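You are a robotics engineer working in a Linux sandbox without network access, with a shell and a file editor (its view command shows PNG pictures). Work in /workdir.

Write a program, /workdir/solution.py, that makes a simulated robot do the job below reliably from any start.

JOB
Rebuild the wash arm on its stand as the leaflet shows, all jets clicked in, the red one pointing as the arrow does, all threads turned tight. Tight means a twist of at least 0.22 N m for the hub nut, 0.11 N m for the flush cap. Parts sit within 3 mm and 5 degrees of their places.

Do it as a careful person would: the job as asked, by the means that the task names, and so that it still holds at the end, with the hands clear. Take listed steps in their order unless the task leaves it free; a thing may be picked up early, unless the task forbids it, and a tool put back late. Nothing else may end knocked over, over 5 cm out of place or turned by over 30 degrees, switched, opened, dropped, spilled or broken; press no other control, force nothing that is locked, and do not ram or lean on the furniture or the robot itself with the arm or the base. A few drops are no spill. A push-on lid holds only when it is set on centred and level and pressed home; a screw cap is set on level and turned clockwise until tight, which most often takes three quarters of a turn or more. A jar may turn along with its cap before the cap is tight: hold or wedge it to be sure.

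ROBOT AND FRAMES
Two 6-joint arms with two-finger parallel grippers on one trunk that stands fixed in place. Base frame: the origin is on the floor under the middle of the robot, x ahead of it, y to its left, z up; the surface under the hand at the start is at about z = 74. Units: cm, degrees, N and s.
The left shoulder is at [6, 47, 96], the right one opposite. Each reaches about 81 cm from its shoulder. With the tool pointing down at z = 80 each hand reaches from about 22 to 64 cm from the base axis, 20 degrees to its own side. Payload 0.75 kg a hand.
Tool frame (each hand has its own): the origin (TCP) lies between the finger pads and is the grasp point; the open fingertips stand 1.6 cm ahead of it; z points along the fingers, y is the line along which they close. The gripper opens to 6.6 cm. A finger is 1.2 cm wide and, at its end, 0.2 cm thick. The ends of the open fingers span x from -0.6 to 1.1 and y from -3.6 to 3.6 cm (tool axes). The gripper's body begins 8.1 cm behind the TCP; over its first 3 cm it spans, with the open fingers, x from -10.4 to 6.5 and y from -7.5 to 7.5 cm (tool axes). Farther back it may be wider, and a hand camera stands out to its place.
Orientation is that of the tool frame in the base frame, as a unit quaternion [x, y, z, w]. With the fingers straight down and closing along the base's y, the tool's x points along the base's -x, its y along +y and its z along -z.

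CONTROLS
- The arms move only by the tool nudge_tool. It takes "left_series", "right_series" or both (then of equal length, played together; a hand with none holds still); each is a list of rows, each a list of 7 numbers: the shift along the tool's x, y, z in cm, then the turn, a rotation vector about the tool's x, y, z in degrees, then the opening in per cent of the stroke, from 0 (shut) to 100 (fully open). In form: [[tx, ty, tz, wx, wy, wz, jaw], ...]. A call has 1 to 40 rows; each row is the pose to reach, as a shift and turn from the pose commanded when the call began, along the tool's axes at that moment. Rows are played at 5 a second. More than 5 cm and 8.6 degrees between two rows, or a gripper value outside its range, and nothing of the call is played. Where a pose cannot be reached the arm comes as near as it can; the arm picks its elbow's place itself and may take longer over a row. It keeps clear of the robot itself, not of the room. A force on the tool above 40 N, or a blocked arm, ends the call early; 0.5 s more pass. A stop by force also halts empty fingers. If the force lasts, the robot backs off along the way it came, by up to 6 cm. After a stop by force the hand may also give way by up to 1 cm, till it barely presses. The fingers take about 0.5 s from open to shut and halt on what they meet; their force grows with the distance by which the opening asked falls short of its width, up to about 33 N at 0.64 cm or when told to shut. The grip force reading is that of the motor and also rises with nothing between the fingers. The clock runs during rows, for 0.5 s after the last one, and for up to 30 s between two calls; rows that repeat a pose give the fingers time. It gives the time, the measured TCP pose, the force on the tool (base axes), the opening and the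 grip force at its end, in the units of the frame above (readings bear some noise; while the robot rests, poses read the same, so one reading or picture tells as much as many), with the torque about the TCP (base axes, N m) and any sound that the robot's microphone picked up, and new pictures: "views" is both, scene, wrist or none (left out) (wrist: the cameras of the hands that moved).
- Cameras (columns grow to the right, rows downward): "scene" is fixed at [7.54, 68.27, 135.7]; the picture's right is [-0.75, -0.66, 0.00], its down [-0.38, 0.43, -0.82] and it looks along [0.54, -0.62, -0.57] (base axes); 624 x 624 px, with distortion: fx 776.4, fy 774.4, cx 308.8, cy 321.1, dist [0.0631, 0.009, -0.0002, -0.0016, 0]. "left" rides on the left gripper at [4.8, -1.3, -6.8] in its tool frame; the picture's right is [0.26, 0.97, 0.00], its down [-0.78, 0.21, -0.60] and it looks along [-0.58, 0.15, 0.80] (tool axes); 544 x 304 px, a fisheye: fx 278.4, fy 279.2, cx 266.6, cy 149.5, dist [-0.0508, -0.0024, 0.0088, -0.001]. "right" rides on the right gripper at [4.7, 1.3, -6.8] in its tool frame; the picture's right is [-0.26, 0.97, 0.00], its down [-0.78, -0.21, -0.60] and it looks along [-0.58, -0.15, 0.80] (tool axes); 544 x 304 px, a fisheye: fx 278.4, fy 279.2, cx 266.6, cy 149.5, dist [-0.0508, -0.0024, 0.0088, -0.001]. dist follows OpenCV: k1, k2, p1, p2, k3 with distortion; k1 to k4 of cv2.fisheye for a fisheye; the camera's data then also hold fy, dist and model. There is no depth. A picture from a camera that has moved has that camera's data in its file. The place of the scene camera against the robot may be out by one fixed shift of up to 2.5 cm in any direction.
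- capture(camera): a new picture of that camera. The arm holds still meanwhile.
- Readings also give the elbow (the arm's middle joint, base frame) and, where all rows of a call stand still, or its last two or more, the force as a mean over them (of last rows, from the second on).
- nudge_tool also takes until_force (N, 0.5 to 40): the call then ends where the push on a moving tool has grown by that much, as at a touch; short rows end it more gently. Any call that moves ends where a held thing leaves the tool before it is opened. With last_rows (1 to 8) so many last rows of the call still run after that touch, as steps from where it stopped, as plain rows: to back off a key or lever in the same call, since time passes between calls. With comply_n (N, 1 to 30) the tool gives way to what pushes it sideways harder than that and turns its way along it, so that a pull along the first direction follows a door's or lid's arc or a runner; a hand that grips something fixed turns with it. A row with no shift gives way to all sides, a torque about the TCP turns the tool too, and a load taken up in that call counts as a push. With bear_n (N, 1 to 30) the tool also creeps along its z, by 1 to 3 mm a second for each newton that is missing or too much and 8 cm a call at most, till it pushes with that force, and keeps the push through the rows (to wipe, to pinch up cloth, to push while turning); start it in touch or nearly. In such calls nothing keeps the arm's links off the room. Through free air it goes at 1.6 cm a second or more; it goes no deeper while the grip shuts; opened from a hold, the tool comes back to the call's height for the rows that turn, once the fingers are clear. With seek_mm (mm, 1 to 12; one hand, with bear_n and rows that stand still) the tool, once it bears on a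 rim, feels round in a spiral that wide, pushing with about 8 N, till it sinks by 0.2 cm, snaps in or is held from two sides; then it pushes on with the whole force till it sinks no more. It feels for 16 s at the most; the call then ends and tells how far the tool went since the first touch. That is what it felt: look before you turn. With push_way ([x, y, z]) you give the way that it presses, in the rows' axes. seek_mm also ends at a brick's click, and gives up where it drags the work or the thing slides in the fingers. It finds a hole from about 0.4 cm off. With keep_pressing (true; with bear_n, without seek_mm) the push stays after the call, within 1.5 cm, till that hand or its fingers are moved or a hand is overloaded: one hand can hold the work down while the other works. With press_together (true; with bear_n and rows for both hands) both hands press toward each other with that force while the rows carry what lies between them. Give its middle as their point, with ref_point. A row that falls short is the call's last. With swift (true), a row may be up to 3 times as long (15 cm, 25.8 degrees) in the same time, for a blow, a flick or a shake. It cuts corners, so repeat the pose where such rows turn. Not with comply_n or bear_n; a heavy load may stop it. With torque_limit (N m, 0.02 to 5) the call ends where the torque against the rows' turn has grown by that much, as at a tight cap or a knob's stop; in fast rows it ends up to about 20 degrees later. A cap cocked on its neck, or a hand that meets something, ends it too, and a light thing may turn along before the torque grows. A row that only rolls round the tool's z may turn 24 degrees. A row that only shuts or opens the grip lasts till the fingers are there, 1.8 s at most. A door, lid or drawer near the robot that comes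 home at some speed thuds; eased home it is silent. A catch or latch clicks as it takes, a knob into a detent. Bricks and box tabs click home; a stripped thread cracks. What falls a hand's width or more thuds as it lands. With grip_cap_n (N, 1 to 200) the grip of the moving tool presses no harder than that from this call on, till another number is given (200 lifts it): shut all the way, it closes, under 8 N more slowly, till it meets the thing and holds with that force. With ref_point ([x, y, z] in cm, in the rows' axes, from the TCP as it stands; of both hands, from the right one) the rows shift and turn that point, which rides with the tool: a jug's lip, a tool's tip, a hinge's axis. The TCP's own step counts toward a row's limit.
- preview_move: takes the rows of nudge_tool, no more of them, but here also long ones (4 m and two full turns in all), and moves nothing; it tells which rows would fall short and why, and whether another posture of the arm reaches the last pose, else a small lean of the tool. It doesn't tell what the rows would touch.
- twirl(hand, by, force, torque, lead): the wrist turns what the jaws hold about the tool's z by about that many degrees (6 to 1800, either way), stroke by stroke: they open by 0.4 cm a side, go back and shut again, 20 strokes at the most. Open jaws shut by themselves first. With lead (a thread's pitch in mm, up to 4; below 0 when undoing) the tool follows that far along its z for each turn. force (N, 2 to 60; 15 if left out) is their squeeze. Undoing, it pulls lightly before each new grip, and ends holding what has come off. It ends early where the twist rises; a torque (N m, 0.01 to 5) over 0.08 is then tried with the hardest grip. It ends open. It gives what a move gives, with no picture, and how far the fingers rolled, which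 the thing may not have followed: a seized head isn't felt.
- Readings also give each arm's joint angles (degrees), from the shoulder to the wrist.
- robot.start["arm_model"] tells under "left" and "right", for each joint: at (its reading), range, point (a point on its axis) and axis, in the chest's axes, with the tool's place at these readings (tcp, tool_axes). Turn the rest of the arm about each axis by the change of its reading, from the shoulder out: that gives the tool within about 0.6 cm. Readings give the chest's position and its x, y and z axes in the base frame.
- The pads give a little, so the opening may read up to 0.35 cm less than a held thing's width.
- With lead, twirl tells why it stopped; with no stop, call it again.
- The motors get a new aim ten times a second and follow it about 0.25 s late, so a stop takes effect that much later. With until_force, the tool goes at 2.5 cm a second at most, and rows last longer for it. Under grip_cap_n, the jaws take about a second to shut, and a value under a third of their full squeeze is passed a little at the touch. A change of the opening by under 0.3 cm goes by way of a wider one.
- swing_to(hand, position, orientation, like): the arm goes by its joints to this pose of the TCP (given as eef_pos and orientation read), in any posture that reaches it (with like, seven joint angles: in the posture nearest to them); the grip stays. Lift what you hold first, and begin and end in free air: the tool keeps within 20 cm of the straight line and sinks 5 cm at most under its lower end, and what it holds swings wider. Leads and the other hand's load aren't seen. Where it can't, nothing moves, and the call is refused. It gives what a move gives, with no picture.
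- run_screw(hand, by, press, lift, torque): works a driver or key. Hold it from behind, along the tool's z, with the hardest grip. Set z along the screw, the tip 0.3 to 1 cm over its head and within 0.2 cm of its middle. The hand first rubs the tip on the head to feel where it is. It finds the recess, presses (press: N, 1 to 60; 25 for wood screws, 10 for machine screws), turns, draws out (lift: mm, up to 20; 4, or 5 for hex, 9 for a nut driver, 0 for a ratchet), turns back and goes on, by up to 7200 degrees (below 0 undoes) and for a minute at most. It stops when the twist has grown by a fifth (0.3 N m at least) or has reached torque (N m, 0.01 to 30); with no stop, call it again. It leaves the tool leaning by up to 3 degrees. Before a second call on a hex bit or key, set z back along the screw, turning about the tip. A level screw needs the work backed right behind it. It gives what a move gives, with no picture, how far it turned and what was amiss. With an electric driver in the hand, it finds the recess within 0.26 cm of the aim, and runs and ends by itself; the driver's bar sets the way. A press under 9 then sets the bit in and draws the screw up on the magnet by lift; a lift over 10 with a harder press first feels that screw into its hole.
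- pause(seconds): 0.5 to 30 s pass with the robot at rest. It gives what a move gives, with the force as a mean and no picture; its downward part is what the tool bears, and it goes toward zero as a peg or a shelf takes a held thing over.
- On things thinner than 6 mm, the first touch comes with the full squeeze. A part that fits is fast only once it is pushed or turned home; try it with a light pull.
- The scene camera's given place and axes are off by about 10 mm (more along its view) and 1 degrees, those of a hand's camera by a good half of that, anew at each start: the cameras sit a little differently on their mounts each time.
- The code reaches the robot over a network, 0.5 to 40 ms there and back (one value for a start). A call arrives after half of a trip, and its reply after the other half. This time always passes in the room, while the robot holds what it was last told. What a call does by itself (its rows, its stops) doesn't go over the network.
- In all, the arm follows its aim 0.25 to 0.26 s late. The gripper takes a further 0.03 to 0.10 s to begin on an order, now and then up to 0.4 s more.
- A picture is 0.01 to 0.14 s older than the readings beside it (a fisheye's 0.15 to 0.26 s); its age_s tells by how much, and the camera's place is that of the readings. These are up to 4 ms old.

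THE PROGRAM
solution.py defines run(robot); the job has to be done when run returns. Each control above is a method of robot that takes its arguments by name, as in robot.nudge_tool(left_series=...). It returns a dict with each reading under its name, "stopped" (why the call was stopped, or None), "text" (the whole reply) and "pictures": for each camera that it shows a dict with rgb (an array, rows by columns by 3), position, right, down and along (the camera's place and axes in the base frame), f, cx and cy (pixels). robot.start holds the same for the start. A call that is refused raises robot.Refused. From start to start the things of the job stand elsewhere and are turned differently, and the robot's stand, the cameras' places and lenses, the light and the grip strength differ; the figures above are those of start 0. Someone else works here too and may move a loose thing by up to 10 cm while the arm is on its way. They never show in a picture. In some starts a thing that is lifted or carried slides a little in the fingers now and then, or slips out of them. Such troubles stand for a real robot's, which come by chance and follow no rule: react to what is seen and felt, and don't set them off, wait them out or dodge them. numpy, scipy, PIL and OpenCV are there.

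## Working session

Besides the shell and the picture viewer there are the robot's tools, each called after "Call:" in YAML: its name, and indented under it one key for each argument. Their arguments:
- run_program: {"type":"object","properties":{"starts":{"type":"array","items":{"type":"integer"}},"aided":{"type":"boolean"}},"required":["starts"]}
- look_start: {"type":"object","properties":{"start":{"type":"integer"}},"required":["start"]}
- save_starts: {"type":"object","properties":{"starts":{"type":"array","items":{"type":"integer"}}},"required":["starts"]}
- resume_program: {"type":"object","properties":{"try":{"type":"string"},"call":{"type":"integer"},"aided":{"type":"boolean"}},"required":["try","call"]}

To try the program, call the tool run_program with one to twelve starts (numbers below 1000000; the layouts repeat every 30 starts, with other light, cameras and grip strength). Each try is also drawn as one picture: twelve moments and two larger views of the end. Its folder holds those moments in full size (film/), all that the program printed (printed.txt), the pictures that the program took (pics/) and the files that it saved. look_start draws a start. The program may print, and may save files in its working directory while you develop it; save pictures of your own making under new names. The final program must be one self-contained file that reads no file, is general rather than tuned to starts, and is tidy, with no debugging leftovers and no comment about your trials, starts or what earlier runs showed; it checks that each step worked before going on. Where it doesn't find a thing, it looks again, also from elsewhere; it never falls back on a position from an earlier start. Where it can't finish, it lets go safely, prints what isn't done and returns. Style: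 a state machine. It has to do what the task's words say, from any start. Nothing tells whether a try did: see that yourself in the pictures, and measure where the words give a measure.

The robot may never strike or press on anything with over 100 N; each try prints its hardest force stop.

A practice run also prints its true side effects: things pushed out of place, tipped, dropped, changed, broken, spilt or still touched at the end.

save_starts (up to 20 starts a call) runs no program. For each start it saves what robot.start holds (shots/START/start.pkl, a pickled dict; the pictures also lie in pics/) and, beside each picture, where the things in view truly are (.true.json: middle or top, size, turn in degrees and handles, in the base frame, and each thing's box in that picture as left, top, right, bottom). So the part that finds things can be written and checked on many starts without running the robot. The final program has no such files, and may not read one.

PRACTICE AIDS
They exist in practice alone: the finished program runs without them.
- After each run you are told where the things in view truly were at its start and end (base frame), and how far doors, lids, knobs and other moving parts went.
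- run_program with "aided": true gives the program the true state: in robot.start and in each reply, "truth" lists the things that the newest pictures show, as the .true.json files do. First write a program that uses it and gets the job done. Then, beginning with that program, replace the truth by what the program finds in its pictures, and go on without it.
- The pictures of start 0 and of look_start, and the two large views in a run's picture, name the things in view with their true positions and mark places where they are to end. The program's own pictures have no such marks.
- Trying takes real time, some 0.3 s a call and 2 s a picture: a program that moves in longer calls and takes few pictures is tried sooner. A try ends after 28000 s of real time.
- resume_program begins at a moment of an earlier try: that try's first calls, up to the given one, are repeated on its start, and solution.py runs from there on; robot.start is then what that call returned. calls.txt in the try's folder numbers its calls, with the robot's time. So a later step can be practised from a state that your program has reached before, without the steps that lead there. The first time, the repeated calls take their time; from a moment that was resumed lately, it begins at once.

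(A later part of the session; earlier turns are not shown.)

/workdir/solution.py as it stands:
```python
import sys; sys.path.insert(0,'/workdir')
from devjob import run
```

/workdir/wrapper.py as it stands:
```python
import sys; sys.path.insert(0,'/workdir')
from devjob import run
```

Call:
run_program:
  starts: [6]

```text
start 6: the program ran to its end; ended at 16 s after 291 calls; force stops 0; side effects: none; picture: runs/037_start6/film.png
truly, at the start (base frame, cm): service stand middle [41.7, 1.8, 78.7], turned -68.0 degrees; bearing bush middle [59.8, 1.2, 75.5], turned 66.0 degrees; wash arm middle [57.3, 30.5, 77.1], turned 4.0 degrees; thrust washer middle [54.5, 16.4, 74.4], turned -32.0 degrees; hub nut middle [60.3, 15.1, 75.0], turned 169.0 degrees; flush cap middle [58.6, -16.9, 75.1], turned 116.0 degrees; flush cap middle [59.2, -24.6, 75.9], turned 24.0 degrees; spray jet middle [59.6, -9.6, 75.4], turned -51.0 degrees; spray jet middle [35.4, -25.0, 75.4], turned 13.0 degrees; spray jet middle [41.3, -17.8, 75.4], turned -81.0 degrees; spray jet middle [57.8, -43.2, 75.4], turned 117.0 degrees; spray jet middle [64.8, 5.3, 75.4], turned 16.0 degrees; drive jet middle [36.3, -14.9, 75.4], turned -128.0 degrees; jet board middle [52.0, -31.0, 74.9], turned -90.0 degrees; arm board middle [56.7, 33.6, 74.7], turned -92.0 degrees
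truly, at the end (base frame, cm): service stand middle [41.7, 1.8, 78.7], turned -68.0 degrees; bearing bush middle [59.8, 1.2, 75.5], turned 66.0 degrees; wash arm middle [57.3, 30.5, 77.1], turned 4.0 degrees; thrust washer middle [54.5, 16.4, 74.4], turned -32.0 degrees; hub nut middle [60.3, 15.1, 75.0], turned 169.0 degrees; flush cap middle [58.6, -16.9, 75.1], turned 116.0 degrees; flush cap middle [59.2, -24.6, 75.9], turned 24.0 degrees; spray jet middle [59.6, -9.6, 75.4], turned -51.0 degrees; spray jet middle [35.4, -25.0, 75.4], turned 13.0 degrees; spray jet middle [41.3, -17.8, 75.4], turned -81.0 degrees; spray jet middle [57.8, -43.2, 75.4], turned 117.0 degrees; spray jet middle [64.8, 5.3, 75.4], turned 16.0 degrees; drive jet middle [36.3, -14.9, 75.4], turned -128.0 degrees; jet board middle [52.0, -31.0, 74.9], turned -90.0 degrees; arm board middle [56.7, 33.6, 74.7], turned -92.0 degrees
```

```bash
cd /workdir; cp wrapper.py solution.py; cat runs/037_start6/out.txt | cut -c1-520
```

```text
82.7 5 ["18.5: right hand would fall short: row 1, 2, 3, 4, 5, 6, 7, 8, 9, 10, 11, 12, 13, 14, 15, 16, 17, 18, 19, 20, 21, 22, 23, 24, 25, 26, 27, 28, 29, 30, 31, 32, 33 (row 1: the arm would meet the robot's body; short by 4.3 cm and 26.0 degrees; no clear posture reaches the last pose from here)", '18.0: right hand would fall short: row 1, 2, 3, 4, 5, 6, 7, 8, 9, 10, 11, 12, 13, 14, 15, 16, 17, 18, 19, 20, 21, 22, 23, 24, 25, 26, 27, 28, 29, 30, 31, 32']
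82.7 0 ['19.0: right hand would fall short: row 1, 2, 3, 4, 5, 6, 7, 8, 9, 10, 11, 12, 13, 14, 15, 16, 17, 18, 19, 20, 21, 22, 23, 24, 26, 27, 28, 29, 30, 31, 32, 33', '18.5: right hand would fall short: row 1, 2, 3, 4, 5, 6, 7, 8, 9, 10, 11, 12, 13, 14, 15, 16, 17, 18, 19, 20, 21, 22, 23, 24, 25, 26, 27, 28, 29, 30, 31, 32']
82.7 -5 ['18.5: right hand would fall short: row 1, 2, 3, 4, 5, 6, 7, 8, 9, 10, 11, 12, 13, 14, 15, 16, 17, 18, 19, 20, 21, 22, 23, 24, 25, 26, 27, 28, 29, 30, 31, 32', '18.0: right hand would fall short: row 1, 2, 3, 4, 5, 6, 7, 8, 9, 10, 11, 12, 13, 14, 15, 16, 17, 18, 19, 20, 21, 22, 23, 24, 25, 26, 27, 28, 29, 30, 31, 32']
82.7 -10 ['18.5: right hand would fall short: row 1, 2, 3, 4, 5, 6, 7, 8, 9, 10, 11, 12, 13, 14, 15, 16, 17, 18, 19, 20, 21, 22, 23, 24, 25, 26, 27, 28, 29, 30, 31, 32', '18.0: right hand would fall short: row 1, 2, 3, 4, 5, 6, 7, 8, 9, 10, 11, 12, 13, 14, 15, 16, 17, 18, 19, 20, 21, 22, 23, 24, 25, 26, 27, 28, 29, 30, 31, 32']
82.7 -15 ['18.5: right hand would fall short: row 1, 2, 3, 4, 5, 6, 7, 8, 9, 10, 11, 12, 13, 14, 15, 16, 17, 18, 19, 20, 21, 22, 23, 24, 25, 26, 27, 28, 29, 30, 31, 32', '18.0: right hand would fall short: row 1, 2, 3, 4, 5, 6, 7, 8, 9, 10, 11, 12, 13, 14, 15, 16, 17, 18, 19, 20, 21, 22, 23, 24, 25, 26, 27, 28, 29, 30, 31, 32']
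82.7 -20 ['18.5: right hand would fall short: row 1, 2, 3, 4, 5, 6, 7, 8, 9, 10, 11, 12, 13, 14, 15, 16, 17, 18, 19, 20, 21, 22, 23, 24, 25, 26, 27, 28, 29, 30, 31, 32', '18.0: right hand would fall short: row 1, 2, 3, 4, 5, 6, 7, 8, 9, 10, 11, 12, 13, 14, 15, 16, 17, 18, 19, 20, 21, 22, 23, 24, 25, 26, 27, 28, 29, 30, 31, 32']
82.7 -26 ['18.5: right hand would fall short: row 1, 2, 3, 4, 5, 6, 7, 8, 9, 10, 11, 12, 13, 14, 15, 16, 17, 18, 19, 20, 21, 22, 23, 24, 25, 26, 27, 28, 29, 30, 31, 32', '18.0: right hand would fall short: row 1, 2, 3, 4, 5, 6, 7, 8, 9, 10, 11, 12, 13, 14, 15, 16, 17, 18, 19, 20, 21, 22, 23, 24, 25, 26, 27, 28, 29, 30, 31, 32']
82.7 -32 ['18.5: right hand would fall short: row 1, 2, 3, 4, 5, 6, 7, 8, 9, 10, 11, 12, 13, 14, 15, 16, 17, 18, 19, 20, 21, 22, 23, 24, 25, 26, 27, 28, 29, 30, 31, 32', '18.0: right hand would fall short: row 1, 2, 3, 4, 5, 6, 7, 8, 9, 10, 11, 12, 13, 14, 15, 16, 17, 18, 19, 20, 21, 22, 23, 24, 25, 26, 27, 28, 29, 30, 31, 32']
81.5 5 ['19.5: right hand would fall short: row 1, 2, 3, 4, 5, 6, 7, 8, 9, 10, 11, 12, 13, 14, 15, 16, 17, 18, 19, 20, 21, 22, 23, 24, 26, 27, 28, 29, 30, 31, 32, 33', '19.0: right hand would fall short: row 1, 2, 3, 4, 5, 6, 7, 8, 9, 10, 11, 12, 13, 14, 15, 16, 17, 18, 19, 20, 21, 22, 23, 24, 25, 26, 27, 28, 29, 30, 31, 32']
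81.5 0 ['19.5: right hand would fall short: row 1, 2, 3, 4, 5, 6, 7, 8, 9, 10, 11, 12, 13, 14, 15, 16, 17, 18, 19, 20, 21, 22, 23, 24, 26, 27, 28, 29, 30, 31, 32, 33', '19.0: right hand would fall short: row 1, 2, 3, 4, 5, 6, 7, 8, 9, 10, 11, 12, 13, 14, 15, 16, 17, 18, 19, 20, 21, 22, 23, 24, 25, 26, 27, 28, 29, 30, 31, 32']
81.5 -5 ['19.5: right hand would fall short: row 1, 2, 3, 4, 5, 6, 7, 8, 9, 10, 11, 12, 13, 14, 15, 16, 17, 18, 19, 20, 21, 22, 23, 24, 26, 27, 28, 29, 30, 31, 32, 33', '19.0: right hand would fall short: row 1, 2, 3, 4, 5, 6, 7, 8, 9, 10, 11, 12, 13, 14, 15, 16, 17, 18, 19, 20, 21, 22, 23, 24, 25, 26, 27, 28, 29, 30, 31, 32']
81.5 -10 ['19.5: right hand would fall short: row 1, 2, 3, 4, 5, 6, 7, 8, 9, 10, 11, 12, 13, 14, 15, 16, 17, 18, 19, 20, 21, 22, 23, 24, 25, 26, 27, 28, 29, 30, 31, 32', '19.0: right hand would fall short: row 1, 2, 3, 4, 5, 6, 7, 8, 9, 10, 11, 12, 13, 14, 15, 16, 17, 18, 19, 20, 21, 22, 23, 24, 25, 26, 27, 28, 29, 30, 31, 32']
81.5 -15 ['19.5: right hand would fall short: row 1, 2, 3, 4, 5, 6, 7, 8, 9, 10, 11, 12, 13, 14, 15, 16, 17, 18, 19, 20, 21, 22, 23, 24, 25, 26, 27, 28, 29, 30, 31, 32', '19.0: right hand would fall short: row 1, 2, 3, 4, 5, 6, 7, 8, 9, 10, 11, 12, 13, 14, 15, 16, 17, 18, 19, 20, 21, 22, 23, 24, 25, 26, 27, 28, 29, 30, 31, 32']
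81.5 -20 ['19.5: right hand would fall short: row 1, 2, 3, 4, 5, 6, 7, 8, 9, 10, 11, 12, 13, 14, 15, 16, 17, 18, 19, 20, 21, 22, 23, 24, 25, 26, 27, 28, 29, 30, 31, 32', '19.0: right hand would fall short: row 1, 2, 3, 4, 5, 6, 7, 8, 9, 10, 11, 12, 13, 14, 15, 16, 17, 18, 19, 20, 21, 22, 23, 24, 25, 26, 27, 28, 29, 30, 31, 32']
81.5 -26 ['19.0: right hand would fall short: row 1, 2, 3, 4, 5, 6, 7, 8, 9, 10, 11, 12, 13, 14, 15, 16, 17, 18, 19, 20, 21, 22, 23, 24, 25, 26, 27, 28, 29, 30, 31, 32', '18.5: right hand would fall short: row 1, 2, 3, 4, 5, 6, 7, 8, 9, 10, 11, 12, 13, 14, 15, 16, 17, 18, 19, 20, 21, 22, 23, 24, 25, 26, 27, 28, 29, 30, 31, 32']
81.5 -32 ['19.0: right hand would fall short: row 1, 2, 3, 4, 5, 6, 7, 8, 9, 10, 11, 12, 13, 14, 15, 16, 17, 18, 19, 20, 21, 22, 23, 24, 25, 26, 27, 28, 29, 30, 31, 32', '18.5: right hand would fall short: row 1, 2, 3, 4, 5, 6, 7, 8, 9, 10, 11, 12, 13, 14, 15, 16, 17, 18, 19, 20, 21, 22, 23, 24, 25, 26, 27, 28, 29, 30, 31, 32']
86.5 5 []
86.5 0 []
86.5 -5 []
86.5 -10 []
86.5 -15 []
86.5 -20 []
86.5 -26 []
86.5 -32 []
cpu 1.2 calls 291 time 6.1
```

```bash
cd /workdir; grep -n -A14 "\] drag \(thrust\|hub\|flush\|spray\|drive\)" runs/036_start171/out.txt | cut -c1-150; grep -c "\] drag" runs/03[56]*/out.txt | tr '\n' ' ' | sed 's/runs.//g;s/.out.txt//g'; cat src/f_find.py
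```

```text
217:[390 t=767.2] drag flush cap 14.3 l 06:43:20
218-    #393 stand 0.74 d [-0.02  0.07  0.13] z 74.13 dyaw 0.1 tilt 0.3
219-    land n2 miss [-0.11  0.01 -0.06]
220-    #398 stand 0.71 d [ 0.03 -0.02 -0.02] z 74.11 dyaw 0.0 tilt 0.4
221-    sink miss [-0.24  0.18 -0.2 ]
222-    land n2 miss [-0.07  0.02 -0.14]
223-    #404 stand 0.70 d [ 0.01 -0.02 -0.02] z 74.09 dyaw -0.0 tilt 0.4
224-    sink miss [-0.04 -0.14  0.08]
225-    grip 0.00 -> 4.28 [40.01  0.71 80.72] 
226-    grip 6.54 -> 6.56 [32.21 -5.78 80.99] 
227-[410 t=803.8] choose flush cap 14.3 l 06:43:52
228-[410 t=803.8] look_again flush cap 14.3 l 06:43:52
229-    inspect 3
230-    stand [32.2  -5.99 78.58] tilt 0 yaw -50 0.65
231-    wash arm [32.2  -5.99 79.85] tilt 0 yaw -50 0.70
035_start150:2 035_start152:1 035_start153:1 035_start154:1 035_start155:1 035_start158:1 035_start159:1 035_start162:1 035_start163:2 035_start164:1 035_start165:1 035_start166:1 036_start167:1 036_start168:1 036_start169:1 036_start170:1 036_start171:1 036_start172:1 036_start173:1 036_start174:1 036_start175:1 036_start176:1 036_start177:1 036_start179:1 

# ---------------------------------------------------------------- finding things

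COUNTER = np.array([[21.0, -64.0], [83.0, 60.0]])


class Chart:
    """A grid over a part of the counter, on to which pictures are laid as seen from above."""

    def __init__(self, area, cell):
        self.low, self.cell = area[0], cell
        self.size = tuple(int(n) for n in (area[1] - area[0]) / cell)
        self.xy = (np.stack(np.meshgrid(*map(np.arange, self.size)), -1) * cell + self.low).astype(np.float32)

    def lay(self, view, image, height):
        """The image as it lies on a level plane, and how much the view counts in each cell."""
        points = np.dstack([self.xy, np.full(self.xy.shape[:2], height, np.float32)])
        inside = (points - view.eye.p.astype(np.float32)) @ view.eye.R.astype(np.float32)
        pixels = view.lens.pixels(inside)
        steepness = (view.eye.p[2] - height) / np.linalg.norm(inside, axis=2)
        return sample(image, pixels), (within(view.free, pixels) * ramp(steepness, 0.45, 0.8)).astype(np.float32)

    def raised(self, image, view, height, other):
        """A view's map of one level plane, carried over to another."""
        scale = (view.eye.p[2] - other) / (view.eye.p[2] - height)
        foot = (view.eye.p[:2] - self.low) / self.cell
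        return cv2.warpAffine(image, np.c_[np.eye(2) * scale, foot * (1 - scale)], self.size)

    def peaks(self, views, heights, respond, apart, least, count):
        """The places in space where the views agree best that there is what respond looks for."""
        level, sums = float(np.mean(heights)), np.zeros((len(heights), *self.xy.shape[:2], 2), np.float32)
        for view in views:
            response = np.dstack(respond(view, level)).astype(np.float32)
            sums += [self.raised(response, view, level, height) for height in heights]
        scores = sums[..., 0] / (sums[..., 1] + 0.5)
        height = heights[scores.argmax(0)]
        return [np.r_[self.xy[cell], height[cell]] for cell in self.summits(scores.max(0), apart, least)[:count]]

    def summits(self, score, apart, least):
        """The cells where a score is highest, best first."""
        cells = np.argwhere((score == ndimage.maximum_filter(score, int(2 * apart / self.cell))) & (score > least))
        return sorted(map(tuple, cells), key=lambda cell: -score[cell])

    def grain(self, view, height):
        """The direction of the edges in a view, as a unit vector at twice their angle, and its weight."""
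        image, weight = self.lay(view, view.rgb, height)
        image = cv2.GaussianBlur(np.sqrt(image), (0, 0), 0.7)
        gx, gy = cv2.Sobel(image, -1, 1, 0), cv2.Sobel(image, -1, 0, 1)
        scale = weight / ((gx * gx + gy * gy).sum(2) + 6.0)
        return (gx * gx - gy * gy).sum(2) * scale, 2 * (gx * gy).sum(2) * scale, weight

    def stencil(self, reach):
        steps = np.arange(-int(reach / self.cell), int(reach / self.cell) + 1) * self.cell
        return np.meshgrid(steps, steps)

    def rings(self, *radii):
        """Looks for level circles of these radii round one centre."""
        x, y = self.stencil(max(radii) + 0.4)
        r = np.hypot(x, y) + 1e-9
        band = sum(np.exp(-0.5 * ((r - radius) / 0.09) ** 2) / radius for radius in radii)
        stencils = [band / band.sum() * factor for factor in ((x * x - y * y) / r ** 2, 2 * x * y / r ** 2, 1)]

        def respond(view, height):
            a, b, weight = (cv2.filter2D(image, -1, s) for image, s in zip(self.grain(view, height), stencils))
            return a + b, weight
        return respond

    def pit(self, view, height):
        """Looks for a small dark spot with white all round."""
        image, weight = self.lay(view, cv2.GaussianBlur(view.rgb.min(2), (0, 0), 0.6), height)
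        spot = np.ones((int(1.1 / self.cell) | 1,) * 2, np.uint8)
        ground = cv2.morphologyEx(image, cv2.MORPH_CLOSE, spot)
        depth = (1 - image / (ground + 1)) * ramp(ground, 70, 140)
        return cv2.GaussianBlur(depth, (0, 0), 0.25 / self.cell) * weight, weight

    def patch(self, kind):
        """Looks for a patch of a part's colour."""
        def respond(view, height):
            mask, weight = self.lay(view, view.mask(kind.colour), height)
            near, far = ([cv2.GaussianBlur(image, (0, 0), size / self.cell) for image in (mask * weight, weight)]
                         for size in (0.35 + 0.3 * kind.radius, 1.0 + kind.radius))
            return near[0] - far[0] * near[1] / (far[1] + 0.01), near[1]
        return respond


def around(point, reach):
    return np.clip([point[:2] - reach, point[:2] + reach], *COUNTER)


def overlap(thing, views):
    """How well a part's silhouette covers the patch of its colour, from 0 to 1."""
    both, either = 0.0, 60.0
    for view in views:
        if thing.shows_in(view):
            hulls = [view.pixels(thing.pose.place(hull)) for shape in thing.kind.shapes for hull in shape.hulls]
            scale = view.lens.f[0] / norm(thing.middle - view.eye.p)
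            low = np.maximum(np.vstack(hulls).min(0) - scale, 0).astype(int)
            high = (np.vstack(hulls).max(0) + scale).astype(int)
            mask, free = (image[low[1]:high[1], low[0]:high[0]] for image in (view.mask(thing.kind.colour), view.free))
            shape = np.zeros(mask.shape, np.uint8)
            for hull in hulls:
                fill_hull(shape, hull - low)
            both += (mask * shape * free).sum() * 150 / scale ** 2
            either += (np.maximum(mask * grow(shape, round(0.4 * scale)), shape) * free).sum() * 150 / scale ** 2
    return both / either


def placed(kind, point, local, R, spread=LOOSE):
    """A thing with its own point local at the given point."""
    return Thing(kind, Pose(point - R @ local, R), spread)


def best_of(things, score, count=1):
    for thing in things:
        thing.score = score(thing)
    return sorted(things, key=lambda thing: -thing.score)[:count]


def merit(thing, views, scene):
    """How well a thing's pose explains the pictures; one that sinks into the counter counts less."""
    score = support(thing, views, scene)
    if thing.kind.colour and thing.kind in PARTS:
        score = (score + overlap(thing, views)) / 2
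    return score - 0.2 * max(0.0, TABLE - 0.2 - thing.cloud[:, 2].min())


def likeliest(tries, views, scene):
    """The best of some poses of a part, or its standing upright on the counter or a board."""
    best = best_of(tries, lambda thing: merit(thing, views, scene))[0]
    for level in TABLE + np.array([0, BOARD_TOP]):
        if abs(best.middle[2] - best.kind.middle[2] - level) < 0.35:
            yaw = max(tries, key=lambda thing: thing.score + (thing.axis[2] > 0.9)).pose.yaw
            upright = fit(Thing(best.kind, flat(*best.middle[:2], yaw, level), LEVEL), views, (3, 2, 1.5), scene)
            upright.score = merit(upright, views, scene) + 0.03
            best = max(best, upright, key=lambda thing: thing.score)
    return best


def hollow(thing, end, views):
    """Above 0 where the views show a dark hole in a part's top (end 1) or underside (-1), below 0 where it is plain."""
    points = thing.pose.place(np.r_[circle(8) * 0.3, circle(8) * 1.0] + thing.kind.middle * (1 + end))
    evidence = 0.0
    for view in views:
        facing = -end * thing.axis @ view.rays(view.pixels(points[0]))
        if facing > 0.25 and view.sees(points).all():
            levels = sample(view.rgb, view.pixels(points)[None])[0].mean(1)
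            evidence += facing * (0.72 - np.percentile(levels[:8], 25) / (np.median(levels[8:]) + 1))
    return evidence


def part_at(kind, middle, views, scene):
    """The pose of a coloured part that explains the pictures best: upright, upside down or lying."""
    spins = [turn(Z * spin) for spin in range(0, 360, 45 if kind is DRIVE_JET else 360)]
    leans = [np.eye(3)] + [turn(X * 180)] * (kind in (JET, DRIVE_JET))
    leans += [turn(axis * (20 if kind is WASHER else 90)) for axis in circle(8)]
    tries = [placed(kind, middle, kind.middle, lean @ spin) for lean in leans for spin in spins]
    tries = best_of(tries, lambda thing: overlap(thing, views) + 0.05 * (thing.axis[2] > 0.99), 7 + len(spins))
    tries = [fit(thing, views, (7, 4, 2.5), scene, by_colour=True) for thing in tries]
    tries = [fit(thing, views, (2.5, 1.5), scene) for thing in best_of(tries, lambda t: overlap(t, views), 5)]
    best = likeliest(tries, views, scene)
    if kind in (CAP, NUT) and hollow(best, 1, views) > hollow(best, -1, views) + 0.1:
        score, best = best.score, placed(kind, best.middle, kind.middle, best.pose.R @ turn(X * 180))
        fit(best, views, (2.5, 1.5), scene).score = score
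    return best


def taken(point, scene):
    """Whether a known thing, other than a board, is at this place."""
    return any(thing.kind not in BOARDS and cKDTree(thing.cloud).query(point)[0] < min(0.95, 0.7 * thing.kind.radius)
               or thing.kind in (WASH_ARM, *PARTS) and norm(thing.middle - point) < thing.kind.radius for thing in scene)


def find_parts(kind, views, area, scene, count):
    chart = Chart(area, 0.2)
    middles = chart.peaks(views, TABLE + np.arange(0.4, 3.7, 0.4), chart.patch(kind), 1.1 * kind.radius, 0.2, 12)
    return [part_at(kind, middle, views, scene) for middle in [m for m in middles if not taken(m, scene)][:count + 2]]


def find_bushes(views, area, scene):
    """Finds the bush by the circles of its bore and of its flange."""
    chart, tries = Chart(area, 0.12), []
    leans = [np.eye(3)] + [turn(lean * axis) for lean in (15, 30) for axis in circle(8)]
    sockets = [Thing(Kind("socket", None, tube(0, 0.86, 1.06)), board.pose @ shape.frame)
               for board in scene if board.kind is JET_BOARD for shape in JET_BOARD.shapes[1:]]
    for respond, z in ((chart.pit, BUSH.height), (chart.rings(1.58), 0.82)):
        points = chart.peaks(views, TABLE + z + np.array([0, 0.35, 0.7]), respond, 1.5, 0.12, 40)
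        for point in [point for point in points if not taken(point, [*scene, *sockets])][:5]:
            tries += best_of([placed(BUSH, point, Z * z, R) for R in leans], lambda t: support(t, views, scene), 4)
    tries = best_of([fit(thing, views, (7, 5, 3), scene) for thing in tries], lambda t: merit(t, views, scene), 4)
    return [likeliest([fit(thing, views, (3, 2, 1.5), scene)], views, scene) for thing in tries]


def find_wash_arms(views, area, scene):
    chart, found = Chart(area, 0.15), []
    for hub in chart.peaks(views, TABLE + np.arange(2.8, 5.7, 0.4), chart.rings(0.83, 2.17), 2.0, 0.15, 4):
        poses = [placed(WASH_ARM, hub, Z * HUB_TOP, turn(Z * yaw) @ turn(Y * pitch)).pose
                 for yaw in np.arange(0, 360, 1.5) for pitch in (-6, -3, 0, 3, 6)]
        arrows = np.array([pose.place(ARROW) for pose in poses])[:, None] + np.r_[circle(6) * 0.25, [0 * Z]]
        redness = sum(sample(view.mask("red"), view.pixels(arrows)) * view.sees(arrows) for view in views).mean(1)
        if redness.max() > 0.15:
            pose = poses[redness.argmax()]
            found += [fit(placed(WASH_ARM, hub, Z * HUB_TOP, pose.R @ turn(X * roll)), views, (6, 4, 2.5, 1.5), scene)
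                      for roll in (-10, 0, 10)]
    return found


def find_slabs(kind, views, area, scene):
    """Finds the stand or a board by the rectangle of its top face."""
    chart, (length, width, top) = Chart(area, 0.3), kind.shapes[0].corners[1]
    if kind.colour:
        laid = [chart.lay(view, view.mask(kind.colour), TABLE + top) for view in views]
        laid = [((2 * mask - 1) * weight, weight) for mask, weight in laid]
    else:
        laid = [chart.grain(view, TABLE + top) for view in views]
    *maps, weight = np.sum(laid, 0)
    maps = [image / (weight + 0.5) for image in maps]
    x, y = chart.stencil(math.hypot(length, width) + 2)
    yaws, scores = np.arange(0, 180, 3.0), []
    for c, s in zip(np.cos(np.radians(yaws)), np.sin(np.radians(yaws))):
        u, v = abs(x * c + y * s) - length, abs(y * c - x * s) - width
        beyond = np.maximum(u, v)
        if kind.colour:
            stencils = [(beyond < 0) * 1.0 - 0.5 * ((beyond > 0) & (beyond < 2))]
        else:
            band = np.exp(-0.5 * (beyond / 0.35) ** 2) * np.sign(u - v)
            stencils = [band * (c * c - s * s), band * 2 * c * s]
        scores.append(sum(cv2.filter2D(image, -1, stencil, borderType=cv2.BORDER_CONSTANT)
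                          for image, stencil in zip(maps, stencils)))
    best, yaw = np.max(scores, 0), yaws[np.argmax(scores, 0)]
    return [fit(Thing(kind, flat(*chart.xy[cell], yaw[cell] + half), LEVEL), views, (6, 4, 2.5), scene)
            for cell in chart.summits(best, 4.0, 0.0)[:1 if kind.colour else 6] for half in (0, 180)]


def find(kind, views, area=COUNTER, scene=(), count=1):
    """Up to count things of a kind that the views show within an area, apart from those of the scene."""
    if kind in PARTS and kind.colour:
        found, least = find_parts(kind, views, area, scene, count), 0.55
    elif kind is BUSH:
        found, least = find_bushes(views, area, scene), 0.48
    else:
        found = find_wash_arms(views, area, scene) if kind is WASH_ARM else find_slabs(kind, views, area, scene)
        found, least = best_of(found, lambda thing: support(thing, views, scene)), 0.4 if kind is WASH_ARM else 0.2
    kept = []
    for thing in sorted(found, key=lambda thing: -thing.score):
        if thing.score > least and (kind not in PARTS or not taken(thing.middle, [*scene, *kept])):
            kept.append(thing)
    return kept[:count]


INVENTORY = {STAND: 1, ARM_BOARD: 1, JET_BOARD: 1, WASH_ARM: 1, NUT: 1, WASHER: 1, CAP: 2, JET: 5, DRIVE_JET: 1, BUSH: 1}


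def stood_still(thing, views, scene):
    """Whether each picture that should show much of a thing does show it."""
    return all(support(thing, [edges.view], scene) > 0.18 for edges in traces(thing, views, scene) if edges.weights.sum() > 60)


def take_stock(views):
    """Calibrates the arms from the pictures of the survey, and gives the things that they show."""
    for arm in dict.fromkeys(view.arm for view in views):
        calibrate_mount(arm, [view for view in views if view.arm is arm])
    calibrate_roughly(views)
    slabs = [Thing(Kind(kind.name, kind.colour, kind.shapes[0]), thing.pose, LEVEL)
             for kind in (STAND, ARM_BOARD) for thing in find_slabs(kind, views, COUNTER, ())[:1]]
    calibrate(slabs, views, (20, 14, 10, 7, 5), by_colour=True)
    things = []
    for kind, count in INVENTORY.items():
        things += find(kind, views, COUNTER, things, count)
        if kind is JET_BOARD:
            calibrate(things, views, (5, 3, 2))
    calibrate(things, views, (2.5, 1.5, 1.5))
    return things
```

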